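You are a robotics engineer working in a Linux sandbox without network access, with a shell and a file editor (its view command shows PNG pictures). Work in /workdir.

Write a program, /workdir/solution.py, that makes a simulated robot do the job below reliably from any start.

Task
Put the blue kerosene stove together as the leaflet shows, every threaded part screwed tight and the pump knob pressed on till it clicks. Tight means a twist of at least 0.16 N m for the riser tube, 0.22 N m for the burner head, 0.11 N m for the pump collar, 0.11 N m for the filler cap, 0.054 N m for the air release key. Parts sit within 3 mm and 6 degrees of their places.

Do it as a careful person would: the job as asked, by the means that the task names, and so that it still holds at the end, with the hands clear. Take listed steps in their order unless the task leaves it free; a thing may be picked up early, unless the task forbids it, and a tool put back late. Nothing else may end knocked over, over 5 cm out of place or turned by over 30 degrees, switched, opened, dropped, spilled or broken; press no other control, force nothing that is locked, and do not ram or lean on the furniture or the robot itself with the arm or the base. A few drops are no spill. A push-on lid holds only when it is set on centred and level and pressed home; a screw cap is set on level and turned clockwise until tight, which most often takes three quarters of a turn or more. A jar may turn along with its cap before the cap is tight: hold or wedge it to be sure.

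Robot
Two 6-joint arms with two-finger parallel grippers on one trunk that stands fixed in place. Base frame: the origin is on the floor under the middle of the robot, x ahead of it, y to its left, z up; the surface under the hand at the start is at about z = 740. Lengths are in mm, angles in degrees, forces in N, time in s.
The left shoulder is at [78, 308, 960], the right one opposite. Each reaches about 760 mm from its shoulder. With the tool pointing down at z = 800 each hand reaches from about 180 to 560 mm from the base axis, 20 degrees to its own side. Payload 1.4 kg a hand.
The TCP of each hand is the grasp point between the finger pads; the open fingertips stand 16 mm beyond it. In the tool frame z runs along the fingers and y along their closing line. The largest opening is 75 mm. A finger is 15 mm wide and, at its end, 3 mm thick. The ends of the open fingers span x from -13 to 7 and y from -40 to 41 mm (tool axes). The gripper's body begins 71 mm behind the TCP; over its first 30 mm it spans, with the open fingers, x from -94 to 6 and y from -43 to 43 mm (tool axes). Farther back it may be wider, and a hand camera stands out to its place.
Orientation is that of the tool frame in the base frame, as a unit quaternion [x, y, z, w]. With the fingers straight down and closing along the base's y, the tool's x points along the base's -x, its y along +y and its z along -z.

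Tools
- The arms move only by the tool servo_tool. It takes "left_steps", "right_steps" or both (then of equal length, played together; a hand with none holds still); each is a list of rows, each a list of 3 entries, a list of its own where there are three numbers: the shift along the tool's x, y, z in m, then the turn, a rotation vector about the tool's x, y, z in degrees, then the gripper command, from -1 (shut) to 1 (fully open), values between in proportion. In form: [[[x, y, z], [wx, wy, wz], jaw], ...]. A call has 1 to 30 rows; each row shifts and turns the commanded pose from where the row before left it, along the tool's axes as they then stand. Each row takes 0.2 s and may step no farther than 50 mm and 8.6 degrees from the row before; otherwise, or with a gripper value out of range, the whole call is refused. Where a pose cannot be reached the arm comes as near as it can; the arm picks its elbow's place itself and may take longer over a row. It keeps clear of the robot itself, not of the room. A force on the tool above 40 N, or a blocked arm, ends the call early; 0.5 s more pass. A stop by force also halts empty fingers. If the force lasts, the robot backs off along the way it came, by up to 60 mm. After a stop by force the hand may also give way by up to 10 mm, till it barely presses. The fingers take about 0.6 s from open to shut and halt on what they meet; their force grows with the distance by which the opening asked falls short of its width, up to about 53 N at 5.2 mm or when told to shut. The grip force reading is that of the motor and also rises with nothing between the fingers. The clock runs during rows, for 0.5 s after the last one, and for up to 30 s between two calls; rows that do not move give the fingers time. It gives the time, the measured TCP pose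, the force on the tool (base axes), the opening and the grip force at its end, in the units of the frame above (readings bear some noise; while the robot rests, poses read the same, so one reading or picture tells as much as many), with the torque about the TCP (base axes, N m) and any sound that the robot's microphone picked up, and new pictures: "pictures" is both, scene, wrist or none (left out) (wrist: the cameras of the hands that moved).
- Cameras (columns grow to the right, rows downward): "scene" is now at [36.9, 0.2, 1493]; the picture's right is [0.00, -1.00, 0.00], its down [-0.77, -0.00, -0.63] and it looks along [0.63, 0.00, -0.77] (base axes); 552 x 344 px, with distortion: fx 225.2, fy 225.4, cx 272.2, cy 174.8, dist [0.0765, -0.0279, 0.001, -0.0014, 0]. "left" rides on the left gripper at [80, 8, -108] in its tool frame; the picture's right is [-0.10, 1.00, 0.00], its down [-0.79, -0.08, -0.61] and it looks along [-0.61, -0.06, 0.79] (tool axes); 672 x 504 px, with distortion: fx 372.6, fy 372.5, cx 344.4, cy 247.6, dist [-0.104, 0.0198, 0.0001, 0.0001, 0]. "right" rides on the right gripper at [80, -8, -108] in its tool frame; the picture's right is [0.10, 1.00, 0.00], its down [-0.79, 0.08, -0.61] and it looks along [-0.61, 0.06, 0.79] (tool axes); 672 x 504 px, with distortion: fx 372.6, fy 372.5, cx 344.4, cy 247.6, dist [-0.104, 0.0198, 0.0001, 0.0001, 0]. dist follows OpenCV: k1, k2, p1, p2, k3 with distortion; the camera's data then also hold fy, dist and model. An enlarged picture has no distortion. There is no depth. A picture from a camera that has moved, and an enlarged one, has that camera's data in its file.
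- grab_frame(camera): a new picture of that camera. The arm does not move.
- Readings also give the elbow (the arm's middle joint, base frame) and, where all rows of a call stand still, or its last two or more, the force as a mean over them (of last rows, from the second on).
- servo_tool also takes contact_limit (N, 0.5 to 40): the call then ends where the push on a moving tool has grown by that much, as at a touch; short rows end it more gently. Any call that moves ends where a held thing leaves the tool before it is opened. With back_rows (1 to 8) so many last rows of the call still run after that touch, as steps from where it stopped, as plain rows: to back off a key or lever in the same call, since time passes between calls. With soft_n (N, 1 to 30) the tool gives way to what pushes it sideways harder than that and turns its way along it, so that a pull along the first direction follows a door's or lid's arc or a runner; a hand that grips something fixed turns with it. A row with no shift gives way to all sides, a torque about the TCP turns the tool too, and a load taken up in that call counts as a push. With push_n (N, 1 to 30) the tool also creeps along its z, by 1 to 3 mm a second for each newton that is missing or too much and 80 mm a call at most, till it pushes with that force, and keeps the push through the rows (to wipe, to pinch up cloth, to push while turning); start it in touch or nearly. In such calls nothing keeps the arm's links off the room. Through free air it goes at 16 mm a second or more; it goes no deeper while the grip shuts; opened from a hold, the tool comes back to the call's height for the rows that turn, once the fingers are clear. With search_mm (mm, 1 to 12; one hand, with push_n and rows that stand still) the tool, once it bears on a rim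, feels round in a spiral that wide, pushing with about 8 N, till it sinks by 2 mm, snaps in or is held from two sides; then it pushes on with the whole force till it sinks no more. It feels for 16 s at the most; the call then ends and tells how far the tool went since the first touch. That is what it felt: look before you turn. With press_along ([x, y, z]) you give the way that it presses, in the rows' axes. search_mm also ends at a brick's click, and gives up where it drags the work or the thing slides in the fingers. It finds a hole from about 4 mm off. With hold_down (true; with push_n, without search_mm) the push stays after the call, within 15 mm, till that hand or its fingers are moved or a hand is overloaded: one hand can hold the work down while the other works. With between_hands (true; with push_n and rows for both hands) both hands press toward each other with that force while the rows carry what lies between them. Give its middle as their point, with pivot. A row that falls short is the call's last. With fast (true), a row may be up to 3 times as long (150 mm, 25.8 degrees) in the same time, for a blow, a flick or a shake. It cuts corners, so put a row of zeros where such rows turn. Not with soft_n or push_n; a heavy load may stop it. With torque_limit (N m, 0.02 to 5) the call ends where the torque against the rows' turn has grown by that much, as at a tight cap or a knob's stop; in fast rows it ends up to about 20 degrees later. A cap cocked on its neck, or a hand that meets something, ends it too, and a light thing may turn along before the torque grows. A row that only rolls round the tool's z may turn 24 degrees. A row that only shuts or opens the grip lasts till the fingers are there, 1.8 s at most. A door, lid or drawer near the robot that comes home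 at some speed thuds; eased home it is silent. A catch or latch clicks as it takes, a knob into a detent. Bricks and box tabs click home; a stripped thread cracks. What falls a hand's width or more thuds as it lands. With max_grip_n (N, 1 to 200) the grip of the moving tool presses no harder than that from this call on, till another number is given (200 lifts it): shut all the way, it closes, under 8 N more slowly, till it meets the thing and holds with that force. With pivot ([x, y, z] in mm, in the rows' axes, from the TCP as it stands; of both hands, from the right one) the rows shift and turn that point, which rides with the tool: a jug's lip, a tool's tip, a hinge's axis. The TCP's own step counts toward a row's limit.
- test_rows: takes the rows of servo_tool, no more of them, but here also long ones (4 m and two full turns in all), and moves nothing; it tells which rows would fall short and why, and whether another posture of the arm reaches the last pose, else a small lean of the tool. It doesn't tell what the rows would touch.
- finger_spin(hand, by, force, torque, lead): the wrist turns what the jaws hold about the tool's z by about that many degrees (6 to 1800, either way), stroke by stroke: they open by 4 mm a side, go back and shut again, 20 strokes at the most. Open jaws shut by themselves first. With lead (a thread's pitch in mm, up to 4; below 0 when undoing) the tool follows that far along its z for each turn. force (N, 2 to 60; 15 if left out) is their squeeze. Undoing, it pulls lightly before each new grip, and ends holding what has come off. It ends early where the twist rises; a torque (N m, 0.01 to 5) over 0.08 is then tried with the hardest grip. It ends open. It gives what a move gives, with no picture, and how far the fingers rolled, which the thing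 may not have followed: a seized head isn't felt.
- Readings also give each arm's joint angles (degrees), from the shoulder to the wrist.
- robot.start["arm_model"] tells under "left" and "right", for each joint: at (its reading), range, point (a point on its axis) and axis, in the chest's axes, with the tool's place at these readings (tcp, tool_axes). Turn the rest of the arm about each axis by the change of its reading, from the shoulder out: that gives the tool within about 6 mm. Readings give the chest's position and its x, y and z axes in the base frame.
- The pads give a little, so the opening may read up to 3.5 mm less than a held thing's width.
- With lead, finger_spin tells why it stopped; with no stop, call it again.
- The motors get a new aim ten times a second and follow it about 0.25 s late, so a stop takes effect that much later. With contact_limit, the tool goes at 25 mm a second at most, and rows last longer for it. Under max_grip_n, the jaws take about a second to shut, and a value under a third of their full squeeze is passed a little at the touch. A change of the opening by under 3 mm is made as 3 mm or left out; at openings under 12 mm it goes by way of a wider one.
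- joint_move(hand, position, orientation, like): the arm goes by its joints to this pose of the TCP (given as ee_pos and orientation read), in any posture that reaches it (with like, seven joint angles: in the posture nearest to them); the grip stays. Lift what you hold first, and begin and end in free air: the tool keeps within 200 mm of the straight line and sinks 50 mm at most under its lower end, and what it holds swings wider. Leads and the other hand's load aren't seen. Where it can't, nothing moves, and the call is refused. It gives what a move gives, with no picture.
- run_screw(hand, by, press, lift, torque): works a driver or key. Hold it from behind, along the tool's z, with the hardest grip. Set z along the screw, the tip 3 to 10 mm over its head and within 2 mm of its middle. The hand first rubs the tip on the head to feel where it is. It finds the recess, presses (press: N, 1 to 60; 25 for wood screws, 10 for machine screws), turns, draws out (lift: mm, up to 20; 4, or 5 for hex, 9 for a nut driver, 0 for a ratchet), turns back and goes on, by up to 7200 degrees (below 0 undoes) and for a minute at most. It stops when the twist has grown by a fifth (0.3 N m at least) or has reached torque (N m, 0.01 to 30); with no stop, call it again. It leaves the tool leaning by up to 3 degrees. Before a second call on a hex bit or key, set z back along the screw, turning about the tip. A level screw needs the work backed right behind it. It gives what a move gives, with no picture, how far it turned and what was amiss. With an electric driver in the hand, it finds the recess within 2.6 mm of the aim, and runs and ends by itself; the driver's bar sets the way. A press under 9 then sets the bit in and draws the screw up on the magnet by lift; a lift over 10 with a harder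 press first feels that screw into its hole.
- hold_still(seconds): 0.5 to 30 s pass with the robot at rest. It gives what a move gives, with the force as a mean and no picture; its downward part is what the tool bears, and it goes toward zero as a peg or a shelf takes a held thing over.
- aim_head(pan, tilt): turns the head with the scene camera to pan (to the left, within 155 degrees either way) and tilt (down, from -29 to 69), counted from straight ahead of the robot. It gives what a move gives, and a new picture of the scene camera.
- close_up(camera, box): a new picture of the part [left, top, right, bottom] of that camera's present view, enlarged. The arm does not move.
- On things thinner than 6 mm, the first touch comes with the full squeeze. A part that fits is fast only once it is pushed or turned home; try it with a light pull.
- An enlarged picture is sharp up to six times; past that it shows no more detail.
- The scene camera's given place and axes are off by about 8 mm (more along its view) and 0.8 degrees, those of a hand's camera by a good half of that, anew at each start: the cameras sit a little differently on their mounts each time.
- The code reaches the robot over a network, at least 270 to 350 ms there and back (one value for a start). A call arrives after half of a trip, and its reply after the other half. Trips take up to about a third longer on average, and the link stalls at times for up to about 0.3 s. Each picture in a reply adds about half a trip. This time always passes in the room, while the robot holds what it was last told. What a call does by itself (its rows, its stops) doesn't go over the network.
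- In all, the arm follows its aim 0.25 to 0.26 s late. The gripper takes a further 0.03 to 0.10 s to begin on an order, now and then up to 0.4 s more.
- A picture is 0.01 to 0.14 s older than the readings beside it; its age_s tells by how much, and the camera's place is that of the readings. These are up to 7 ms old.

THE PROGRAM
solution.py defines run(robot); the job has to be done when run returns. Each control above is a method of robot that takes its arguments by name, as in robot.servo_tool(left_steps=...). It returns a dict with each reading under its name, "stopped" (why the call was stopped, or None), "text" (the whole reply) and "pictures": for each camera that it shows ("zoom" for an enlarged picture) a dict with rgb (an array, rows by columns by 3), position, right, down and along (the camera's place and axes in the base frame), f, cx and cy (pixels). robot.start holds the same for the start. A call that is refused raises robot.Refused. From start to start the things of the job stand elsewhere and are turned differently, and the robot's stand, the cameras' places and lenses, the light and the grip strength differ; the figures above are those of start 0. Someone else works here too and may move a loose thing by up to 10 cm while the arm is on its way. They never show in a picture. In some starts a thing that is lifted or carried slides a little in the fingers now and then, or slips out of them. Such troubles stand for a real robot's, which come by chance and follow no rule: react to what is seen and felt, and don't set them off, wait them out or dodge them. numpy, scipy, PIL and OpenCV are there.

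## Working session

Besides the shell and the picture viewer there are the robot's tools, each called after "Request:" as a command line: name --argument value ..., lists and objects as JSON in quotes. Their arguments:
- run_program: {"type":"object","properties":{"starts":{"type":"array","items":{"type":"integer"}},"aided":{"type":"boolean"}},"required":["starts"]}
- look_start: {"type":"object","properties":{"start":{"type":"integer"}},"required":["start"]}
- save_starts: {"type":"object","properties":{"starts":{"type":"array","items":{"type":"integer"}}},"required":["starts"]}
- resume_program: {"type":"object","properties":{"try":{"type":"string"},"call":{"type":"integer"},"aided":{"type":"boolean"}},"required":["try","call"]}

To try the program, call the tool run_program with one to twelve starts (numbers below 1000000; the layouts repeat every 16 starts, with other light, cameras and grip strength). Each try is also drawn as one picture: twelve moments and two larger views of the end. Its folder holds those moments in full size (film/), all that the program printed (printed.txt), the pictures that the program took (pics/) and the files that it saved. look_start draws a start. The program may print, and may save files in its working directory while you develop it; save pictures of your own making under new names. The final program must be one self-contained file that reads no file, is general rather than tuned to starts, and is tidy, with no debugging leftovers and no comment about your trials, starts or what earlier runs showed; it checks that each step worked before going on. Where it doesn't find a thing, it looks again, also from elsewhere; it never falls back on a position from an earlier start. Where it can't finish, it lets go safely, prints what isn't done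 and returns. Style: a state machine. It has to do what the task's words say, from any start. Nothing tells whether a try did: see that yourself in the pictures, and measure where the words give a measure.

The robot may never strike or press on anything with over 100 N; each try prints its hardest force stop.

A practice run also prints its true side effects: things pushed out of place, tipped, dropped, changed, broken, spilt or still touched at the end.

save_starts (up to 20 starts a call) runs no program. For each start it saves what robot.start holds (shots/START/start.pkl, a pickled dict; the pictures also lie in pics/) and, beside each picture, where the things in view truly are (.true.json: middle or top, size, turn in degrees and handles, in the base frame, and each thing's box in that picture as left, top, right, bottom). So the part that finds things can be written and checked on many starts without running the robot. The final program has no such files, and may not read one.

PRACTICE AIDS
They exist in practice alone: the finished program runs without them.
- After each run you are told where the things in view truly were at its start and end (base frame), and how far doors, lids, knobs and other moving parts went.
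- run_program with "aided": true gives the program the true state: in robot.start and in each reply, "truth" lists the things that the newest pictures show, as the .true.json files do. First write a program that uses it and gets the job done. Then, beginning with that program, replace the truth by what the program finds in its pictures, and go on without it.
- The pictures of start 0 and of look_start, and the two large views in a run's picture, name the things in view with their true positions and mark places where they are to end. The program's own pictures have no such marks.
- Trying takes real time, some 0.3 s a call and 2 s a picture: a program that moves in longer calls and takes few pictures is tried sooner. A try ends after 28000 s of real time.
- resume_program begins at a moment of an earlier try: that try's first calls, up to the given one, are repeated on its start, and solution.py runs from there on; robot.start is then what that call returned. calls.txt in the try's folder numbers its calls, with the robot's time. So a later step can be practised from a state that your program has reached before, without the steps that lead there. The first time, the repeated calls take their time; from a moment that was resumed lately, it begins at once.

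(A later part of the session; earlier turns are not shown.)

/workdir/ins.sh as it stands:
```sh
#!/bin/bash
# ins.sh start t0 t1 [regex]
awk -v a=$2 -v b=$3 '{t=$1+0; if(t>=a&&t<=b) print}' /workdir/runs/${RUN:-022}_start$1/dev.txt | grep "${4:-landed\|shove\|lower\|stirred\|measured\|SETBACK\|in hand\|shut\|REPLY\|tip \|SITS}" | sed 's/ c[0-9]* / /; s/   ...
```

Request:
run_program --starts '[496,497,498,499,500,501,502,503,504,505,506,507]' --aided true

```text
start 496: the program ran to its end; ended at 1338 s after 617 calls; force stops 0; side effects: none; picture: runs/024_start496/film.png
truly, at the start (base frame, mm): stove tank middle [518.0, 37.0, 801.0], turned -97.0 degrees; priming cup middle [452.0, -246.0, 746.0], turned -87.0 degrees; inner burner cap middle [618.0, -169.0, 749.0], turned -102.0 degrees; outer burner cap middle [583.0, -254.0, 754.0], turned -79.0 degrees; stove leg middle [402.0, 407.0, 827.0], turned -170.0 degrees; stove leg middle [411.0, 358.0, 827.0], turned -170.0 degrees; stove leg middle [419.0, 309.0, 827.0], turned -170.0 degrees; pot ring middle [617.0, 382.0, 750.0], turned -77.0 degrees; pump plunger middle [413.0, 257.0, 800.0], turned -80.0 degrees; riser tube middle [443.0, -183.0, 769.0], turned -75.0 degrees; burner head middle [435.0, -328.0, 763.0], turned -77.0 degrees; pump collar middle [522.0, -309.0, 747.0], turned -69.0 degrees; pump knob middle [679.0, -345.0, 751.0], turned -121.0 degrees; filler cap middle [401.0, 504.0, 752.0], turned -72.0 degrees; air release key middle [548.0, -362.0, 751.0], turned -83.0 degrees; stove leg rack middle [412.0, 333.0, 759.0], turned -80.0 degrees
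truly, at the end (base frame, mm): stove tank middle [313.0, -24.0, 801.0], turned -88.0 degrees; outer burner cap middle [311.0, 44.0, 866.0], turned -30.0 degrees; stove leg middle [309.0, 109.0, 827.0], turned 92.0 degrees; stove leg middle [368.0, 14.0, 827.0], turned -28.0 degrees; stove leg middle [256.0, 11.0, 827.0], turned -148.0 degrees; pot ring middle [314.0, 44.0, 902.0], turned -179.0 degrees; pump plunger middle [345.0, -120.0, 850.0], turned -132.0 degrees; burner head middle [311.0, 45.0, 841.0], turned -47.0 degrees; pump collar middle [345.0, -119.0, 859.0], turned 5.0 degrees; pump knob middle [345.0, -120.0, 902.0], turned -74.0 degrees; filler cap middle [285.0, -121.0, 858.0], turned -175.0 degrees; air release key middle [308.0, -85.0, 851.0], turned -140.0 degrees; stove leg rack middle [412.0, 333.0, 759.0], turned -80.0 degrees
Setback: the fingers have lost the air release key
Setback: the fingers have missed the air release key
Setback: the air release key is not on the stove
Setback: the air release key is out of reach
Setback: the air release key is out of reach
Setback: the air release key is out of reach
Setback: the air release key is out of reach
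Setback: the air release key is out of reach
Not done: air release key, pump plunger, pump collar, pump knob
The stove is put together.

start 497: the program ran to its end; ended at 1680 s after 752 calls; force stops 0; side effects: none; picture: runs/024_start497/film.png
truly, at the start (base frame, mm): stove tank middle [636.0, 47.0, 801.0], turned -81.0 degrees; priming cup middle [365.0, -123.0, 746.0], turned -126.0 degrees; inner burner cap middle [431.0, -87.0, 749.0], turned -101.0 degrees; outer burner cap middle [624.0, -228.0, 754.0], turned -97.0 degrees; stove leg middle [427.0, 372.0, 827.0], turned 180.0 degrees; stove leg middle [427.0, 322.0, 827.0], turned 180.0 degrees; stove leg middle [427.0, 272.0, 827.0], turned 180.0 degrees; pot ring middle [637.0, 366.0, 750.0], turned -90.0 degrees; pump plunger middle [412.0, 222.0, 800.0], turned -90.0 degrees; riser tube middle [434.0, -144.0, 769.0], turned -106.0 degrees; burner head middle [380.0, -266.0, 763.0], turned -121.0 degrees; pump collar middle [489.0, -199.0, 747.0], turned -122.0 degrees; pump knob middle [597.0, -328.0, 751.0], turned -73.0 degrees; filler cap middle [480.0, 526.0, 752.0], turned -79.0 degrees; air release key middle [537.0, -380.0, 751.0], turned -123.0 degrees; stove leg rack middle [424.0, 297.0, 759.0], turned -90.0 degrees
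truly, at the end (base frame, mm): stove tank middle [339.0, -29.0, 801.0], turned -86.0 degrees; priming cup middle [334.0, 38.0, 822.0], turned -78.0 degrees; outer burner cap middle [334.0, 40.0, 866.0], turned -28.0 degrees; stove leg middle [327.0, 554.0, 747.0], turned -138.0 degrees; stove leg middle [376.0, 571.0, 747.0], turned -138.0 degrees; stove leg middle [359.0, 441.0, 747.0], turned -158.0 degrees; pot ring middle [637.0, 366.0, 750.0], turned -90.0 degrees; pump plunger middle [375.0, -123.0, 850.0], turned -128.0 degrees; riser tube middle [333.0, 39.0, 799.0], turned -101.0 degrees; burner head middle [333.0, 39.0, 841.0], turned -87.0 degrees; pump collar middle [375.0, -123.0, 859.0], turned -118.0 degrees; pump knob middle [375.0, -123.0, 902.0], turned -143.0 degrees; filler cap middle [315.0, -128.0, 858.0], turned 165.0 degrees; air release key middle [315.0, -128.0, 875.0], turned -146.0 degrees; stove leg rack middle [424.0, 297.0, 759.0], turned -90.0 degrees
Setback: the outer burner cap does not go in
Setback: the outer burner cap does not go in
Setback: the seat of the leg is out of reach
Setback: the seat of the leg is out of reach
Setback: the seat of the leg is out of reach
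Setback: the leg is out of reach
Setback: the leg is out of reach
Setback: the leg is out of reach
Setback: the leg is out of reach
Setback: the leg is out of reach
Setback: the leg is out of reach
Not done: leg, leg, leg, pot ring, filler cap, air release key, pump plunger, pump collar, pump knob
The stove is put together.

start 498: the program ran to its end; ended at 2600 s after 1333 calls; force stops 0; side effects: pstove vent is still touched; picture: runs/024_start498/film.png
truly, at the start (base frame, mm): stove tank middle [589.0, 58.0, 801.0], turned -84.0 degrees; priming cup middle [463.0, -166.0, 746.0], turned -70.0 degrees; inner burner cap middle [527.0, -156.0, 749.0], turned -99.0 degrees; outer burner cap middle [659.0, -222.0, 754.0], turned -100.0 degrees; stove leg middle [483.0, 425.0, 827.0], turned 167.0 degrees; stove leg middle [471.0, 376.0, 827.0], turned 167.0 degrees; stove leg middle [460.0, 327.0, 827.0], turned 167.0 degrees; pot ring middle [645.0, 404.0, 750.0], turned -94.0 degrees; pump plunger middle [434.0, 282.0, 800.0], turned -103.0 degrees; riser tube middle [394.0, -123.0, 769.0], turned -96.0 degrees; burner head middle [421.0, -330.0, 763.0], turned -114.0 degrees; pump collar middle [651.0, -353.0, 747.0], turned -116.0 degrees; pump knob middle [555.0, -326.0, 751.0], turned -105.0 degrees; filler cap middle [396.0, 496.0, 752.0], turned -82.0 degrees; air release key middle [523.0, -423.0, 751.0], turned -60.0 degrees; stove leg rack middle [463.0, 352.0, 759.0], turned -103.0 degrees
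truly, at the end (base frame, mm): stove tank middle [317.0, -18.0, 801.0], turned -92.0 degrees; priming cup middle [320.0, 50.0, 822.0], turned -35.0 degrees; outer burner cap middle [320.0, 50.0, 866.0], turned -54.0 degrees; stove leg middle [389.0, 198.0, 747.0], turned 159.0 degrees; stove leg middle [375.0, 17.0, 827.0], turned -32.0 degrees; stove leg middle [263.0, 20.0, 827.0], turned -152.0 degrees; pot ring middle [645.0, 404.0, 750.0], turned -94.0 degrees; pump plunger middle [434.0, 282.0, 800.0], turned -102.0 degrees; riser tube middle [320.0, 50.0, 799.0], turned -107.0 degrees; burner head middle [320.0, 50.0, 841.0], turned -100.0 degrees; pump knob middle [555.0, -326.0, 751.0], turned -105.0 degrees; filler cap middle [283.0, -113.0, 858.0], turned 156.0 degrees; air release key middle [495.0, -411.0, 794.0], turned -21.0 degrees; stove leg rack middle [462.0, 352.0, 759.0], turned -102.0 degrees; small oil cup middle [486.0, -823.0, 756.0], turned -90.0 degrees; small oil cup middle [561.0, -823.0, 756.0], turned -90.0 degrees
Setback: the leg does not slide down
Setback: the leg does not go in
Setback: the leg does not go in
Setback: the leg does not go in
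Setback: the leg does not go in
Setback: the leg does not go in
Setback: the leg does not go in
Setback: the leg does not go in
Setback: the leg does not go in
Not done: leg, pot ring, filler cap, air release key, pump plunger, pump collar, pump knob

start 499: the program ran to its end; ended at 2500 s after 1246 calls; force stops 0; side effects: none; picture: runs/024_start499/film.png
truly, at the start (base frame, mm): stove tank middle [540.0, 37.0, 801.0], turned -92.0 degrees; priming cup middle [486.0, -247.0, 746.0], turned -85.0 degrees; inner burner cap middle [492.0, -185.0, 749.0], turned -72.0 degrees; outer burner cap middle [612.0, -199.0, 754.0], turned -90.0 degrees; stove leg middle [515.0, 400.0, 827.0], turned 154.0 degrees; stove leg middle [493.0, 356.0, 827.0], turned 154.0 degrees; stove leg middle [471.0, 311.0, 827.0], turned 154.0 degrees; pot ring middle [665.0, 354.0, 750.0], turned -76.0 degrees; pump plunger middle [436.0, 272.0, 800.0], turned -116.0 degrees; riser tube middle [421.0, -170.0, 769.0], turned -75.0 degrees; burner head middle [407.0, -235.0, 763.0], turned -109.0 degrees; pump collar middle [483.0, -321.0, 747.0], turned -63.0 degrees; pump knob middle [587.0, -301.0, 751.0], turned -83.0 degrees; filler cap middle [424.0, 492.0, 752.0], turned -105.0 degrees; air release key middle [403.0, -371.0, 751.0], turned -54.0 degrees; stove leg rack middle [480.0, 334.0, 759.0], turned -116.0 degrees
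truly, at the end (base frame, mm): stove tank middle [368.0, -40.0, 801.0], turned -77.0 degrees; priming cup middle [352.0, 26.0, 822.0], turned -73.0 degrees; outer burner cap middle [352.0, 27.0, 866.0], turned -62.0 degrees; stove leg middle [296.0, 13.0, 754.0], turned 144.0 degrees; stove leg middle [414.0, 8.0, 827.0], turned -17.0 degrees; stove leg middle [305.0, -18.0, 827.0], turned -137.0 degrees; pot ring middle [344.0, 108.0, 756.0], turned -160.0 degrees; pump plunger middle [419.0, -128.0, 850.0], turned -152.0 degrees; riser tube middle [352.0, 26.0, 799.0], turned 13.0 degrees; burner head middle [352.0, 26.0, 841.0], turned -138.0 degrees; pump collar middle [418.0, -128.0, 859.0], turned -37.0 degrees; pump knob middle [419.0, -128.0, 902.0], turned -54.0 degrees; filler cap middle [360.0, -141.0, 858.0], turned -121.0 degrees; air release key middle [360.0, -141.0, 875.0], turned 29.0 degrees; stove leg rack middle [479.0, 334.0, 759.0], turned -116.0 degrees
Setback: the leg does not slide down
Setback: the leg does not slide down
Setback: the leg does not slide down
Setback: the leg does not slide down
Setback: the leg does not slide down
Setback: the pot ring does not go in
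Setback: the pot ring is not on the stove
Setback: the pot ring is not where it seemed to be
Setback: the pot ring is not where it seemed to be
Setback: nowhere in sight: pot ring
Setback: the pot ring is not where it seemed to be
Setback: the pot ring is not where it seemed to be
Not done: pot ring, filler cap, air release key, pump plunger, pump collar, pump knob
The stove is put together.

start 500: the program ran to its end; ended at 1378 s after 642 calls; force stops 0; side effects: none; picture: runs/024_start500/film.png
truly, at the start (base frame, mm): stove tank middle [512.0, -10.0, 801.0], turned -96.0 degrees; priming cup middle [405.0, -281.0, 746.0], turned -79.0 degrees; inner burner cap middle [549.0, -233.0, 749.0], turned -108.0 degrees; outer burner cap middle [671.0, -269.0, 754.0], turned -99.0 degrees; stove leg middle [457.0, 370.0, 827.0], turned 167.0 degrees; stove leg middle [445.0, 321.0, 827.0], turned 167.0 degrees; stove leg middle [434.0, 272.0, 827.0], turned 167.0 degrees; pot ring middle [657.0, 271.0, 750.0], turned -74.0 degrees; pump plunger middle [408.0, 227.0, 800.0], turned -103.0 degrees; riser tube middle [497.0, -232.0, 769.0], turned -103.0 degrees; burner head middle [469.0, -373.0, 763.0], turned -87.0 degrees; pump collar middle [629.0, -343.0, 747.0], turned -74.0 degrees; pump knob middle [564.0, -355.0, 751.0], turned -83.0 degrees; filler cap middle [411.0, 466.0, 752.0], turned -54.0 degrees; air release key middle [513.0, -311.0, 751.0], turned -54.0 degrees; stove leg rack middle [437.0, 297.0, 759.0], turned -103.0 degrees
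truly, at the end (base frame, mm): stove tank middle [333.0, -28.0, 801.0], turned -90.0 degrees; priming cup middle [333.0, 41.0, 822.0], turned -29.0 degrees; inner burner cap middle [549.0, -233.0, 749.0], turned -108.0 degrees; outer burner cap middle [467.0, -511.0, 754.0], turned -137.0 degrees; stove leg middle [333.0, 105.0, 827.0], turned 90.0 degrees; stove leg middle [389.0, 8.0, 827.0], turned -30.0 degrees; stove leg middle [277.0, 8.0, 827.0], turned -150.0 degrees; pot ring middle [336.0, 40.0, 902.0], turned -89.0 degrees; pump plunger middle [363.0, -124.0, 850.0], turned -150.0 degrees; riser tube middle [333.0, 40.0, 799.0], turned -105.0 degrees; burner head middle [311.0, 76.0, 773.0], turned 175.0 degrees; pump collar middle [362.0, -125.0, 859.0], turned -60.0 degrees; pump knob middle [363.0, -124.0, 902.0], turned -54.0 degrees; filler cap middle [302.0, -125.0, 858.0], turned -168.0 degrees; air release key middle [302.0, -125.0, 875.0], turned 31.0 degrees; stove leg rack middle [436.0, 297.0, 759.0], turned -104.0 degrees
Setback: the fingers have lost the burner head
Setback: the burner head is not on the stove
Setback: the burner head is out of reach
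Setback: the burner head is out of reach
Setback: the burner head is out of reach
Setback: the burner head is out of reach
Setback: the burner head is out of reach
Setback: the burner head is out of reach
Setback: the burner head is out of reach
Not done: burner head, inner burner cap, outer burner cap, leg, leg, leg, pot ring, filler cap, air release key, pump plunger, pump collar, pump knob
Setback: the fingers have missed the pump knob
The stove is put together.

start 501: the program ran to its end; ended at 2600 s after 1242 calls; force stops 0; side effects: pstove filler is still touched; picture: runs/024_start501/film.png
truly, at the start (base frame, mm): stove tank middle [539.0, -1.0, 801.0], turned -99.0 degrees; priming cup middle [384.0, -223.0, 746.0], turned -105.0 degrees; inner burner cap middle [566.0, -206.0, 749.0], turned -73.0 degrees; outer burner cap middle [460.0, -213.0, 754.0], turned -88.0 degrees; stove leg middle [496.0, 373.0, 827.0], turned -180.0 degrees; stove leg middle [496.0, 323.0, 827.0], turned -180.0 degrees; stove leg middle [496.0, 273.0, 827.0], turned -180.0 degrees; pot ring middle [666.0, 331.0, 750.0], turned -96.0 degrees; pump plunger middle [481.0, 223.0, 800.0], turned -90.0 degrees; riser tube middle [388.0, -134.0, 769.0], turned -84.0 degrees; burner head middle [464.0, -365.0, 763.0], turned -93.0 degrees; pump collar middle [594.0, -320.0, 747.0], turned -110.0 degrees; pump knob middle [589.0, -263.0, 751.0], turned -129.0 degrees; filler cap middle [590.0, 489.0, 752.0], turned -56.0 degrees; air release key middle [518.0, -492.0, 751.0], turned -111.0 degrees; stove leg rack middle [493.0, 298.0, 759.0], turned -90.0 degrees
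truly, at the end (base frame, mm): stove tank middle [355.0, -40.0, 801.0], turned -78.0 degrees; priming cup middle [341.0, 26.0, 822.0], turned -78.0 degrees; outer burner cap middle [341.0, 26.0, 866.0], turned -46.0 degrees; stove leg middle [496.0, 373.0, 827.0], turned -180.0 degrees; stove leg middle [496.0, 323.0, 827.0], turned -180.0 degrees; stove leg middle [357.0, 168.0, 747.0], turned 158.0 degrees; pot ring middle [666.0, 331.0, 750.0], turned -96.0 degrees; pump plunger middle [481.0, 223.0, 800.0], turned -90.0 degrees; riser tube middle [341.0, 27.0, 799.0], turned 12.0 degrees; burner head middle [341.0, 27.0, 841.0], turned -52.0 degrees; pump collar middle [582.0, -315.0, 747.0], turned -117.0 degrees; filler cap middle [338.0, -144.0, 868.0], turned 141.0 degrees; stove leg rack middle [493.0, 298.0, 759.0], turned -90.0 degrees
Setback: the pump collar has slipped in the fingers
Setback: the leg does not go in
Setback: the leg does not go in
Setback: the leg does not go in
Setback: the leg does not go in
Setback: the leg does not go in
Setback: the leg does not go in
Setback: the leg does not go in
Setback: the leg does not go in
Setback: the leg does not go in
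Not done: leg, leg, leg, pot ring, filler cap, air release key, pump plunger, pump collar, pump knob
Setback: the filler cap has slipped in the fingers
Setback: the fingers have missed the filler cap

start 502: the program ran to its end; ended at 2605 s after 1319 calls; force stops 0; side effects: pstove grip on the floor; pstove filler is still touched; picture: runs/024_start502/film.png
truly, at the start (base frame, mm): stove tank middle [568.0, 89.0, 801.0], turned -97.0 degrees; priming cup middle [328.0, -86.0, 746.0], turned -88.0 degrees; inner burner cap middle [416.0, -77.0, 749.0], turned -69.0 degrees; outer burner cap middle [587.0, -154.0, 754.0], turned -102.0 degrees; stove leg middle [335.0, 360.0, 827.0], turned -163.0 degrees; stove leg middle [349.0, 312.0, 827.0], turned -163.0 degrees; stove leg middle [364.0, 265.0, 827.0], turned -163.0 degrees; pot ring middle [656.0, 441.0, 750.0], turned -106.0 degrees; pump plunger middle [364.0, 212.0, 800.0], turned -73.0 degrees; riser tube middle [418.0, -128.0, 769.0], turned -113.0 degrees; burner head middle [370.0, -289.0, 763.0], turned -104.0 degrees; pump collar middle [430.0, -180.0, 747.0], turned -92.0 degrees; pump knob middle [677.0, -227.0, 751.0], turned -110.0 degrees; filler cap middle [425.0, 466.0, 752.0], turned -103.0 degrees; air release key middle [376.0, -355.0, 751.0], turned -110.0 degrees; stove leg rack middle [354.0, 288.0, 759.0], turned -73.0 degrees
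truly, at the end (base frame, mm): stove tank middle [335.0, -29.0, 801.0], turned -89.0 degrees; priming cup middle [333.0, 40.0, 822.0], turned -91.0 degrees; outer burner cap middle [333.0, 40.0, 866.0], turned -55.0 degrees; stove leg middle [495.0, 61.0, 747.0], turned 102.0 degrees; stove leg middle [389.0, 9.0, 827.0], turned -29.0 degrees; stove leg middle [278.0, 6.0, 827.0], turned -149.0 degrees; pot ring middle [656.0, 441.0, 750.0], turned -106.0 degrees; pump plunger middle [364.0, 212.0, 800.0], turned -73.0 degrees; riser tube middle [333.0, 40.0, 799.0], turned -103.0 degrees; burner head middle [333.0, 40.0, 841.0], turned -76.0 degrees; pump collar middle [479.0, -403.0, 747.0], turned -72.0 degrees; filler cap middle [307.0, -126.0, 859.0], turned -160.0 degrees; air release key middle [376.0, -355.0, 751.0], turned -110.0 degrees; stove leg rack middle [354.0, 288.0, 759.0], turned -73.0 degrees
Setback: the leg does not slide down
Setback: the leg does not go in
Setback: the leg does not go in
Setback: the leg does not go in
Setback: the leg does not go in
Setback: the leg does not go in
Setback: the leg does not go in
Setback: the leg does not go in
Setback: the leg does not go in
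Not done: leg, pot ring, filler cap, air release key, pump plunger, pump collar, pump knob

start 503: the program ran to its end; ended at 1968 s after 947 calls; force stops 0; side effects: none; picture: runs/024_start503/film.png
truly, at the start (base frame, mm): stove tank middle [653.0, 39.0, 801.0], turned -89.0 degrees; priming cup middle [504.0, -244.0, 746.0], turned -95.0 degrees; inner burner cap middle [569.0, -225.0, 749.0], turned -124.0 degrees; outer burner cap middle [622.0, -281.0, 754.0], turned -103.0 degrees; stove leg middle [431.0, 347.0, 827.0], turned 169.0 degrees; stove leg middle [422.0, 298.0, 827.0], turned 169.0 degrees; stove leg middle [412.0, 249.0, 827.0], turned 169.0 degrees; pot ring middle [598.0, 310.0, 750.0], turned -84.0 degrees; pump plunger middle [388.0, 203.0, 800.0], turned -101.0 degrees; riser tube middle [468.0, -138.0, 769.0], turned -57.0 degrees; burner head middle [381.0, -203.0, 763.0], turned -55.0 degrees; pump collar middle [553.0, -322.0, 747.0], turned -79.0 degrees; pump knob middle [657.0, -357.0, 751.0], turned -89.0 degrees; filler cap middle [357.0, 450.0, 752.0], turned -71.0 degrees; air release key middle [470.0, -425.0, 751.0], turned -104.0 degrees; stove leg rack middle [415.0, 274.0, 759.0], turned -101.0 degrees
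truly, at the end (base frame, mm): stove tank middle [335.0, -18.0, 801.0], turned -87.0 degrees; outer burner cap middle [331.0, 50.0, 866.0], turned -58.0 degrees; stove leg middle [328.0, 115.0, 827.0], turned 93.0 degrees; stove leg middle [389.0, 21.0, 827.0], turned -27.0 degrees; stove leg middle [278.0, 16.0, 827.0], turned -147.0 degrees; pot ring middle [332.0, 53.0, 902.0], turned -87.0 degrees; pump plunger middle [369.0, -113.0, 850.0], turned -145.0 degrees; burner head middle [332.0, 50.0, 841.0], turned -161.0 degrees; pump collar middle [369.0, -113.0, 859.0], turned -122.0 degrees; pump knob middle [369.0, -113.0, 902.0], turned -72.0 degrees; filler cap middle [309.0, -116.0, 858.0], turned 166.0 degrees; air release key middle [309.0, -116.0, 875.0], turned 33.0 degrees; stove leg rack middle [416.0, 273.0, 759.0], turned -100.0 degrees
Setback: the riser tube has slipped in the fingers
Setback: the fingers have missed the burner head
Setback: the leg does not slide down
Setback: the leg does not slide down
Setback: the leg does not slide down
Setback: the leg does not slide down
Setback: the leg does not slide down
Setback: the leg does not go in
The stove is put together.

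start 504: the program ran to its end; ended at 1647 s after 768 calls; force stops 1, the hardest at 40 N; side effects: none; picture: runs/024_start504/film.png
truly, at the start (base frame, mm): stove tank middle [553.0, 38.0, 801.0], turned -85.0 degrees; priming cup middle [481.0, -222.0, 746.0], turned -82.0 degrees; inner burner cap middle [647.0, -211.0, 749.0], turned -77.0 degrees; outer burner cap middle [553.0, -233.0, 754.0], turned -101.0 degrees; stove leg middle [447.0, 422.0, 827.0], turned 165.0 degrees; stove leg middle [435.0, 374.0, 827.0], turned 165.0 degrees; stove leg middle [422.0, 325.0, 827.0], turned 165.0 degrees; pot ring middle [620.0, 336.0, 750.0], turned -72.0 degrees; pump plunger middle [395.0, 281.0, 800.0], turned -105.0 degrees; riser tube middle [407.0, -160.0, 769.0], turned -84.0 degrees; burner head middle [409.0, -226.0, 763.0], turned -79.0 degrees; pump collar middle [514.0, -306.0, 747.0], turned -63.0 degrees; pump knob middle [658.0, -344.0, 751.0], turned -116.0 degrees; filler cap middle [550.0, 473.0, 752.0], turned -99.0 degrees; air release key middle [591.0, -301.0, 751.0], turned -67.0 degrees; stove leg rack middle [426.0, 350.0, 759.0], turned -105.0 degrees
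truly, at the end (base frame, mm): stove tank middle [340.0, -24.0, 801.0], turned -89.0 degrees; outer burner cap middle [340.0, 45.0, 866.0], turned 3.0 degrees; stove leg middle [339.0, 109.0, 827.0], turned 91.0 degrees; stove leg middle [396.0, 13.0, 827.0], turned -29.0 degrees; stove leg middle [285.0, 12.0, 827.0], turned -149.0 degrees; pot ring middle [339.0, 45.0, 902.0], turned 90.0 degrees; pump plunger middle [371.0, -121.0, 850.0], turned -149.0 degrees; riser tube middle [339.0, 44.0, 799.0], turned -104.0 degrees; burner head middle [339.0, 44.0, 841.0], turned -36.0 degrees; pump collar middle [370.0, -120.0, 859.0], turned -10.0 degrees; pump knob middle [371.0, -121.0, 902.0], turned -83.0 degrees; filler cap middle [310.0, -121.0, 858.0], turned 83.0 degrees; air release key middle [310.0, -121.0, 875.0], turned -150.0 degrees; stove leg rack middle [424.0, 349.0, 759.0], turned -105.0 degrees
Setback: the leg does not slide down
Setback: the leg does not slide down
Setback: the leg does not slide down
Setback: the leg does not slide down
Setback: the fingers have lost the pump collar
The stove is put together.

start 505: the program ran to its end; ended at 2087 s after 1000 calls; force stops 0; side effects: none; picture: runs/024_start505/film.png
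truly, at the start (base frame, mm): stove tank middle [514.0, 34.0, 801.0], turned -91.0 degrees; priming cup middle [358.0, -139.0, 746.0], turned -127.0 degrees; inner burner cap middle [528.0, -219.0, 749.0], turned -106.0 degrees; outer burner cap middle [579.0, -263.0, 754.0], turned -92.0 degrees; stove leg middle [446.0, 420.0, 827.0], turned -176.0 degrees; stove leg middle [450.0, 370.0, 827.0], turned -176.0 degrees; stove leg middle [453.0, 320.0, 827.0], turned -176.0 degrees; pot ring middle [607.0, 296.0, 750.0], turned -90.0 degrees; pump plunger middle [442.0, 269.0, 800.0], turned -86.0 degrees; riser tube middle [450.0, -163.0, 769.0], turned -98.0 degrees; burner head middle [391.0, -292.0, 763.0], turned -76.0 degrees; pump collar middle [530.0, -356.0, 747.0], turned -90.0 degrees; pump knob middle [688.0, -223.0, 751.0], turned -80.0 degrees; filler cap middle [618.0, 496.0, 752.0], turned -97.0 degrees; air release key middle [468.0, -268.0, 751.0], turned -86.0 degrees; stove leg rack middle [449.0, 345.0, 759.0], turned -86.0 degrees
truly, at the end (base frame, mm): stove tank middle [324.0, -20.0, 801.0], turned -89.0 degrees; outer burner cap middle [323.0, 49.0, 866.0], turned -31.0 degrees; stove leg middle [323.0, 113.0, 827.0], turned 92.0 degrees; stove leg middle [380.0, 17.0, 827.0], turned -29.0 degrees; stove leg middle [268.0, 16.0, 827.0], turned -150.0 degrees; pot ring middle [326.0, 47.0, 902.0], turned -89.0 degrees; pump plunger middle [355.0, -115.0, 850.0], turned -131.0 degrees; riser tube middle [323.0, 49.0, 799.0], turned -104.0 degrees; burner head middle [323.0, 49.0, 841.0], turned -45.0 degrees; pump collar middle [355.0, -116.0, 859.0], turned -15.0 degrees; pump knob middle [355.0, -115.0, 902.0], turned -64.0 degrees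; filler cap middle [295.0, -116.0, 858.0], turned 173.0 degrees; air release key middle [295.0, -116.0, 875.0], turned -150.0 degrees; stove leg rack middle [448.0, 346.0, 759.0], turned -86.0 degrees
Setback: the leg does not slide down
Setback: the leg does not slide down
Setback: the leg does not go in
Setback: the leg does not go in
Setback: the leg does not slide down
The stove is put together.

start 506: the program ran to its end; ended at 1334 s after 603 calls; force stops 0; side effects: none; picture: runs/024_start506/film.png
truly, at the start (base frame, mm): stove tank middle [645.0, 35.0, 801.0], turned -87.0 degrees; priming cup middle [427.0, -234.0, 746.0], turned -108.0 degrees; inner burner cap middle [530.0, -185.0, 749.0], turned -73.0 degrees; outer burner cap middle [629.0, -230.0, 754.0], turned -99.0 degrees; stove leg middle [390.0, 421.0, 827.0], turned -167.0 degrees; stove leg middle [401.0, 372.0, 827.0], turned -167.0 degrees; stove leg middle [412.0, 324.0, 827.0], turned -167.0 degrees; pot ring middle [618.0, 333.0, 750.0], turned -111.0 degrees; pump plunger middle [409.0, 272.0, 800.0], turned -77.0 degrees; riser tube middle [471.0, -167.0, 769.0], turned -127.0 degrees; burner head middle [489.0, -317.0, 763.0], turned -97.0 degrees; pump collar middle [561.0, -267.0, 747.0], turned -66.0 degrees; pump knob middle [559.0, -349.0, 751.0], turned -54.0 degrees; filler cap middle [385.0, 504.0, 752.0], turned -72.0 degrees; air release key middle [431.0, -345.0, 751.0], turned -105.0 degrees; stove leg rack middle [404.0, 347.0, 759.0], turned -77.0 degrees
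truly, at the end (base frame, mm): stove tank middle [333.0, -15.0, 801.0], turned -87.0 degrees; outer burner cap middle [330.0, 53.0, 866.0], turned -54.0 degrees; stove leg middle [326.0, 118.0, 827.0], turned 93.0 degrees; stove leg middle [387.0, 24.0, 827.0], turned -26.0 degrees; stove leg middle [276.0, 19.0, 827.0], turned -147.0 degrees; pot ring middle [332.0, 51.0, 902.0], turned -177.0 degrees; pump plunger middle [368.0, -110.0, 850.0], turned -128.0 degrees; burner head middle [330.0, 54.0, 841.0], turned -71.0 degrees; pump collar middle [367.0, -110.0, 859.0], turned -119.0 degrees; pump knob middle [368.0, -110.0, 902.0], turned 51.0 degrees; filler cap middle [307.0, -113.0, 858.0], turned -140.0 degrees; air release key middle [307.0, -113.0, 875.0], turned -147.0 degrees; stove leg rack middle [404.0, 348.0, 759.0], turned -77.0 degrees
Setback: the filler cap has slipped in the fingers
The stove is put together.

start 507: the program ran to its end; ended at 1581 s after 715 calls; force stops 0; side effects: none; picture: runs/024_start507/film.png
truly, at the start (base frame, mm): stove tank middle [641.0, 53.0, 801.0], turned -93.0 degrees; priming cup middle [410.0, -177.0, 746.0], turned -89.0 degrees; inner burner cap middle [531.0, -213.0, 749.0], turned -93.0 degrees; outer burner cap middle [602.0, -236.0, 754.0], turned -64.0 degrees; stove leg middle [376.0, 401.0, 827.0], turned -152.0 degrees; stove leg middle [399.0, 357.0, 827.0], turned -152.0 degrees; stove leg middle [422.0, 313.0, 827.0], turned -152.0 degrees; pot ring middle [655.0, 406.0, 750.0], turned -80.0 degrees; pump plunger middle [432.0, 262.0, 800.0], turned -62.0 degrees; riser tube middle [484.0, -144.0, 769.0], turned -63.0 degrees; burner head middle [400.0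, -337.0, 763.0], turned -117.0 degrees; pump collar middle [464.0, -256.0, 747.0], turned -110.0 degrees; filler cap middle [471.0, 540.0, 752.0], turned -76.0 degrees; stove leg rack middle [408.0, 334.0, 759.0], turned -62.0 degrees
truly, at the end (base frame, mm): stove tank middle [328.0, -23.0, 801.0], turned -89.0 degrees; outer burner cap middle [326.0, 45.0, 866.0], turned 1.0 degrees; stove leg middle [325.0, 110.0, 827.0], turned 91.0 degrees; stove leg middle [383.0, 14.0, 827.0], turned -29.0 degrees; stove leg middle [271.0, 12.0, 827.0], turned -149.0 degrees; pot ring middle [325.0, 48.0, 902.0], turned -179.0 degrees; pump plunger middle [359.0, -119.0, 850.0], turned -112.0 degrees; riser tube middle [326.0, 45.0, 799.0], turned -44.0 degrees; burner head middle [326.0, 45.0, 841.0], turned -74.0 degrees; pump collar middle [359.0, -119.0, 859.0], turned -93.0 degrees; pump knob middle [359.0, -119.0, 902.0], turned 158.0 degrees; filler cap middle [299.0, -121.0, 858.0], turned 165.0 degrees; air release key middle [299.0, -121.0, 875.0], turned 31.0 degrees; stove leg rack middle [408.0, 334.0, 759.0], turned -62.0 degrees
The stove is put together.
```

```bash
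cd /workdir; python3 tl.py '024_*'
```

```text
496 119tank[318.0 45.1] put:innerbur put:outerbur put:fillecap put:pumpkno | 234 riser t | 350 114MB tt | 534 inner t | 581 outer t | 638 114MB tttt | 860 filler t | 973 130MB t 1023[have lost air release key] 1045[have missed air release key] 1051[air release key is not on stove] | 1061 136MB 1061[air release key is out of reach] " 1070[air release key is out of reach] " 1077[air release key is out of reach] SKIP air rel tttt <snap> 1331 

497 put:primicup put:risertub put:innerbur 227tank[320.6 28.5] put:outerbur put:fillecap | 294 riser t | 419 127MB t | 475 125MB t | 606 inner t | 662 outer ttttttt 885[outer burner cap does not go in] ttttttt 979[outer burner cap does not go in] put:outerbur t | 1041 124MB 1059[seat of leg is out of reach] put:leg0 | 1074 116MB 1091[seat of leg is out of reach] put:leg0 1124[seat of leg is out of reach] put:leg0 1138[leg is out of reach] " 1152[leg is out of reach] " 1157[leg is out of reach] " SKIP leg | 1165 filler t | 1273 124MB ttttt <snap> 1672 

498 put:risertub 154tank[320.6 46.7] put:outerbur put:fillecap put:airrel put:pumpcol | 269 riser t | 407 114MB tt | 579 inner t | 629 outer tt | 707 114MB ttt 874[leg does not slide down] ttttttt 1071[leg does not go in] ttttttt 1268[leg does not go in] ttttttt 1459[leg does not go in] ttttttt 1666[leg does not go in] ttttttt 1868[leg does not go in] ttttttt 2079[leg does not go in] ttttttt 2268[leg does not go in] ttttttt 2462[leg does not go in] put:leg0 SKIP leg | 2476 filler t | 2584 114MB CUT 2600 

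499 put:burnehea put:risertub 170tank[339.5 21.8] put:outerbur put:fillecap | 237 riser t | 365 126MB tt | 553 inner t | 598 outer ttt | 702 126MB ttttt 899[leg does not slide down] tttttt 1078[leg does not slide down] t 1117[leg does not slide down] ttt 1211[leg does not slide down] ttt 1306[leg does not slide down] ttttttttttt 1539[pot ring does not go in] tttt 1604[pot ring is not on stove] 1665[pot ring is not where it seemed to] " 1794[nowhere in sight: pot ring] 1859[pot ring is not where it seemed to] " SKIP pot rin | 1926 filler t | 2029 115MB ttttttttt <snap> 2493 

500 117tank[318.5 44.9] put:outerbur put:fillecap put:pumpcol | 214 riser t | 335 123MB t | 381 127MB | 387 116MB ttttttt 545[have lost burner head] 562[burner head is not on stove] | 578 135MB 578[burner head is out of reach] " 586[burner head is out of reach] " 592[burner head is out of reach] " 598[burner head is out of reach] SKIP burner  tttt | 813 filler ttt | 975 133MB t | 1102 134MB ttt 1315[have missed pump knob] | 1324 135MB t <snap> 1371 

501 put:primicup put:risertub 177tank[342.9 22.2] put:fillecap STOP 236[pump collar has slipped in fingers] put:pumpkno | 272 riser t | 391 123MB t | 444 125MB t | 573 inner t | 627 outer t | 675 127MB ttttttt 898[leg does not go in] ttttttt 1111[leg does not go in] ttttttt 1321[leg does not go in] ttttttt 1517[leg does not go in] ttttttt 1705[leg does not go in] ttttttt 1891[leg does not go in] ttttttt 2086[leg does not go in] ttttttt 2271[leg does not go in] ttttttt 2474[leg does not go in] put:leg0 SKIP leg | 2489 filler STOP 2508[filler cap has slipped in fingers] STOP 2561[have missed filler cap] t CUT 2600 

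502 put:primicup put:pumpcol put:risertub put:innerbur 227tank[320.3 34.5] put:outerbur put:fillecap <thud, thud, th> put:pumpkno | 319 riser t | 442 126MB t | 490 114MB t | 625 inner t | 678 outer t | 729 114MB ttt 893[leg does not slide down] ttttttt 1092[leg does not go in] ttttttt 1295[leg does not go in] ttttttt 1495[leg does not go in] ttttttt 1695[leg does not go in] ttttttt 1902[leg does not go in] ttttttt 2099[leg does not go in] ttttttt 2305[leg does not go in] ttttttt 2511[leg does not go in] put:leg0 SKIP leg | 2528 filler t CUT 2605 

503 put:burnehea put:risertub 177tank[319.9 43.1] put:outerbur put:fillecap put:pumpkno | 268 riser STOP 281[riser tube has slipped in fingers] put:risertub t | 412 143MB t 479[have missed burner head] put:burnehea t | 660 inner t | 703 outer t | 752 144MB ttt 911[leg does not slide down] t 952[leg does not slide down] tttt 1089[leg does not slide down] tt 1161[leg does not slide down] t 1197[leg does not slide down] ttttttt 1352[leg does not go in] tttt | 1480 filler t | 1589 144MB ttttt <snap> 1961 

504 put:risertub STOP 158tank[323.1 41.5] put:innerbur put:fillecap put:fillecap put:pumpkno | 290 riser t | 414 137MB tt | 595 inner t | 651 outer t | 706 137MB ttt 872[leg does not slide down] t 906[leg does not slide down] t 944[leg does not slide down] t 983[leg does not slide down] ttt | 1083 filler t | 1195 137MB ttttt STOP 1494[have lost pump collar] t <snap> 1640 

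505 put:primicup 150tank[317.8 45.6] put:outerbur put:fillecap put:pumpkno | 248 riser t | 374 115MB tt | 558 inner t | 612 outer t | 663 115MB tttt 859[leg does not slide down] t 898[leg does not slide down] ttttttt 1102[leg does not go in] ttttttt 1304[leg does not go in] tttt 1425[leg does not slide down] ttttt | 1595 filler t | 1707 115MB ttttt <snap> 2079 

506 121tank[321.3 41.6] put:outerbur put:fillecap | 185 riser t | 313 123MB t | 364 125MB t | 490 inner t | 546 outer t | 599 126MB ttt | 772 116MB t | 813 filler STOP 836[filler cap has slipped in fingers] t | 954 128MB t | 1075 135MB tttt <snap> 1327 

507 put:primicup put:risertub 183tank[322.4 40.3] put:outerbur put:fillecap put:airrel | 284 riser t | 410 123MB t | 459 125MB t | 586 inner t | 633 outer tttt | 758 125MB ttttttt | 1038 116MB t | 1078 filler t | 1191 124MB t | 1315 128MB ttt | 1509 125MB | 1515 116MB t <snap> 1573 
```

```bash
cd /workdir; export RUN=024; W=120 ./ins.sh 498 700 1075 'stood\|landed\|shove\|settled\|upright\|measured\|SETB\|tip \|in hand\|try\|lower\|wobb\|shut' | cut -d' ' -f1,3- | head -100
```

```text
700s upright [-3.3 .38 -.38] .66 39.6 (T [.27 -.37] 112 141 38 1)
701s lower 0 1.5 [-.62 -.51 .29] .58 39.6 (T [.27 -.37] 113 141 38 0)
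724s shut 36.4 [-.38 -.37 -.04] (T [-281.5 130.9] 9 164 -101 1)
726s tip 10 0 [-.96 .28 0] [-62 17.1 94.9 61.5 9.9 2.5] (0 0)
730s in hand [-1.6 -2.3 -.34 1 -.86 -1.3] .95 .61 368
730s measured [11.3 4.7 48.4] 9 36.4 (T [24.2 -55.6] 59 216 -59 9)
730s try 0
743s landed [3.5 1.4 31.0] 8.9 36.4 (T [29.5 -63.4] 41 198 -60 8)
744s shove .48 1.3 .39 -.36 (T [29.5 -63.4] 41 198 -60 8)
746s shove .96 5 .69 -.54 (T [28.6 -66.4] 41 198 -60 8)
748s shove 1.5 7.3 2.2 -.55 (T [29.6 -67.4] 41 198 -60 8)
750s shove 2.1 7.8 2.3 -.56 (T [29.6 -67.4] 41 198 -60 8)
752s settled [-3.2 .09 30.3] 7.8 36.4 (T [29.6 -67.4] 41 198 -60 8)
755s upright [-.83 -1.2 25.1] .75 36.4 (T [33.3 -57.3] 36 191 -61 1)
756s lower 13 1.5 [.77 .69 14.0] .42 36.4 (T [33.2 -56.3] 24 179 -61 0)
759s lower 0 1.5 [.12 .21 .82] .33 36.4 (T [33.2 -55.3] 11 165 -61 0)
776s shut 36.5 [.46 .14 3.6] (T [-330.9 141.2] 9 164 -101 2)
778s tip 10 0 [-.24 .97 0] [-45.3 25.2 85.8 61.1 -2 78.4] (0 0)
785s in hand [-1.5 2.6 -1.2 -.95 -.29 -.72] .96 .66 361
785s measured [-20.3 8.5 46.2] 9.9 36.5 (T [12.1 32.1] 54 211 61 9)
785s try 0
799s landed [-1.5 -2.3 30.1] 9.5 36.5 (T [22.5 51.4] 38 195 61 9)
801s shove .48 .75 -.09 -.16 (T [22.5 51.4] 38 195 61 9)
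802s shove .96 3.5 -1.2 -.72 (T [20.5 51.4] 38 195 61 8)
804s shove 1.5 4.1 -.99 -.93 (T [20.5 51.4] 38 195 61 8)
806s shove 2.1 4.7 -.98 -1 (T [20.5 51.4] 38 195 61 8)
808s settled [-1.2 1.4 28.9] 8.9 36.5 (T [20.5 51.4] 37 195 61 8)
811s upright [.68 -1.7 22.2] .88 36.5 (T [31.3 55.7] 34 188 61 0)
813s lower 11 1.5 [-.08 .67 10.2] .50 36.5 (T [31.3 56.7] 22 176 61 0)
814s lower 0 1.5 [-.11 .55 -1.2] .55 36.5 (T [31.3 55.7] 10 165 61 0)
832s shut 7.6 [-.24 .69 1.4] (T [-379.2 149.5] 9 164 -100 2)
834s tip 10 0 [-.69 .72 0] [-34.6 -2.2 119.3 48.6 -7.5 58.6] (0 0)
838s in hand [-.46 .63 -.65 -.18 -1.3 -1.4] 1 .72 299
838s measured [-23.2 -.06 53.8] 10.1 7.6 (T [-71.6 -32.9] 64 220 -179 8)
838s try 0
852s landed [2.1 -1.6 31.5] 9.7 7.6 (T [-68.4 -9.8] 41 197 179 8)
854s shove .48 .61 .17 -.24 (T [-68.4 -9.8] 41 197 179 8)
856s shove .96 1 .67 -.23 (T [-68.4 -9.8] 41 197 179 8)
858s shove 1.5 5 .42 -1.3 (T [-70.4 -10.8] 41 197 179 8)
860s shove 2.1 6 .48 -1.4 (T [-70.4 -10.8] 41 197 179 8)
862s settled [-.89 .85 30.3] 9 7.6 (T [-70.4 -9.8] 40 196 179 8)
864s upright [.90 -1.1 22.8] .75 7.6 (T [-62.7 -1.6] 32 187 -180 2)
866s lower 11 1.5 [-.22 .40 14.2] .62 7.6 (T [-62.8 -.57] 24 179 -180 2)
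868s lower 0 1.5 [.27 .40 13.0] .67 7.6 (T [-62.8 -.57] 23 178 -180 2)
872s wobbled [-1.1 8.4 .87] 1.6 7.7 (T [-63.8 -.61] 10 164 179 1)
874s SETBACK Trouble('the leg does not slide down')
874s tip 10 0 [-.69 .72 0] [-36 -1.7 119 49 -6.3 58.8] (0 0)
876s in hand [-3.2 .95 .01 -.34 -.98 .62] .84 .60 299
876s in hand [-7.4 .52 -3.8 -.17 -3.3 -.32] .97 .67 298
876s measured [-13.9 -4.1 63.9] 13.7 7.7 (T [-68.9 -25.8] 68 225 179 12)
876s try 0
891s landed [5.4 -4.1 37.0] 11 7.7 (T [-65.5 -7.7] 42 198 179 10)
893s shove .48 .30 .04 -.03 (T [-65.5 -7.7] 42 198 179 9)
895s shove .96 .92 .11 -.17 (T [-65.5 -7.7] 42 198 179 9)
896s shove 1.5 2 .41 -.63 (T [-65.5 -6.7] 42 198 179 9)
898s shove 2.1 3.3 .52 -.63 (T [-65.5 -6.7] 42 198 179 9)
901s settled [4 -3 36.9] 10.5 7.7 (T [-65.5 -6.7] 42 198 179 9)
903s upright [5 -5.4 36.5] .91 7.7 (T [-56.9 2.6] 41 196 179 1)
903s try 1
916s landed [3.5 -3.9 36.7] 10.5 7.7 (T [-64.4 -9.6] 42 198 179 9)
918s shove .48 .39 .07 -.02 (T [-64.5 -8.6] 42 198 179 9)
920s shove .96 .80 0 -.03 (T [-64.5 -8.6] 42 198 179 9)
922s shove 1.5 2.2 -.06 -.23 (T [-64.5 -8.6] 42 198 179 9)
924s shove 2.1 3.2 -.02 -.33 (T [-64.5 -8.6] 42 198 179 9)
926s settled [2.9 -2.1 36.7] 10 7.7 (T [-65.5 -8.7] 41 198 179 9)
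928s upright [3.9 -4.5 36.6] 1 7.7 (T [-57.8 .60] 41 196 179 1)
932s wobbled [4.7 -7.4 36.3] .32 7.7 (T [-53.8 1.7] 41 196 178 2)
932s try 2
947s landed [5.2 -2.4 36.4] 10.7 7.7 (T [-66.5 -7.7] 41 198 178 9)
949s shove .48 .35 .29 .02 (T [-66.5 -6.7] 41 198 178 9)
951s shove .96 .78 -.02 -.09 (T [-66.5 -6.7] 41 198 178 9)
953s shove 1.5 1.8 -.02 -.26 (T [-66.5 -6.7] 41 198 178 9)
955s shove 2.1 3.2 -.11 -.32 (T [-66.5 -6.7] 41 198 178 9)
957s settled [4.3 -.58 36.6] 10.1 7.7 (T [-66.5 -6.7] 41 198 178 9)
960s upright [6.2 -3.8 36.6] 1.1 7.7 (T [-58.9 2.6] 41 196 179 1)
963s in hand [-4.8 -.21 -1.2 .17 -1.4 .77] .87 .65 306
963s in hand [-7.5 -.47 -4.2 .34 -3.3 .37] .99 .71 295
963s measured [-19.5 2.9 51.1] 9.8 7.7 (T [-71.7 -29.9] 56 212 179 9)
963s try 3
976s landed [4.1 -3.2 36.4] 10.4 7.7 (T [-66.5 -7.7] 41 198 179 9)
978s shove .48 .33 .25 -.09 (T [-66.5 -6.7] 41 198 179 9)
979s shove .96 .92 -.44 -.17 (T [-66.5 -6.7] 41 198 179 9)
981s shove 1.5 2.5 -.35 -.25 (T [-66.5 -6.7] 41 198 179 9)
983s shove 2.1 3.5 -.23 -.41 (T [-66.5 -6.7] 41 198 179 9)
985s settled [3.3 -1.6 36.3] 9.9 7.7 (T [-66.5 -6.7] 41 198 179 9)
988s upright [3.6 -2.1 36.5] .75 7.7 (T [-59.8 1.5] 41 196 179 2)
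991s wobbled [2.8 -1.9 36.1] .17 7.7 (T [-58.8 .56] 41 196 179 3)
991s try 4
1005s landed [2.8 -5.2 36.7] 10.2 7.7 (T [-63.5 -8.6] 42 198 179 9)
1007s shove .48 .49 -.01 -.16 (T [-63.5 -8.6] 42 198 179 9)
1009s shove .96 1.2 .27 -.26 (T [-63.5 -8.6] 42 198 179 9)
1010s shove 1.5 2.1 .60 -.29 (T [-63.5 -8.6] 42 198 179 9)
1012s shove 2.1 3.5 .65 -.65 (T [-63.5 -8.6] 42 198 179 9)
1015s settled [1.4 -4.4 36.6] 9.7 7.7 (T [-63.5 -8.6] 42 198 179 9)
1017s upright [2.8 -6.7 36.2] .83 7.7 (T [-55.8 .67] 41 196 179 1)
1017s try 5
1028s landed [6 -2.6 36.4] 10.3 7.7 (T [-66.6 -5.7] 42 198 179 9)
1030s shove .48 .49 .09 -.11 (T [-66.6 -5.7] 42 198 179 9)
1032s shove .96 1.1 0 -.21 (T [-66.6 -5.7] 42 198 179 9)
1034s shove 1.5 2.3 .24 -.37 (T [-66.6 -5.7] 42 198 179 9)
```

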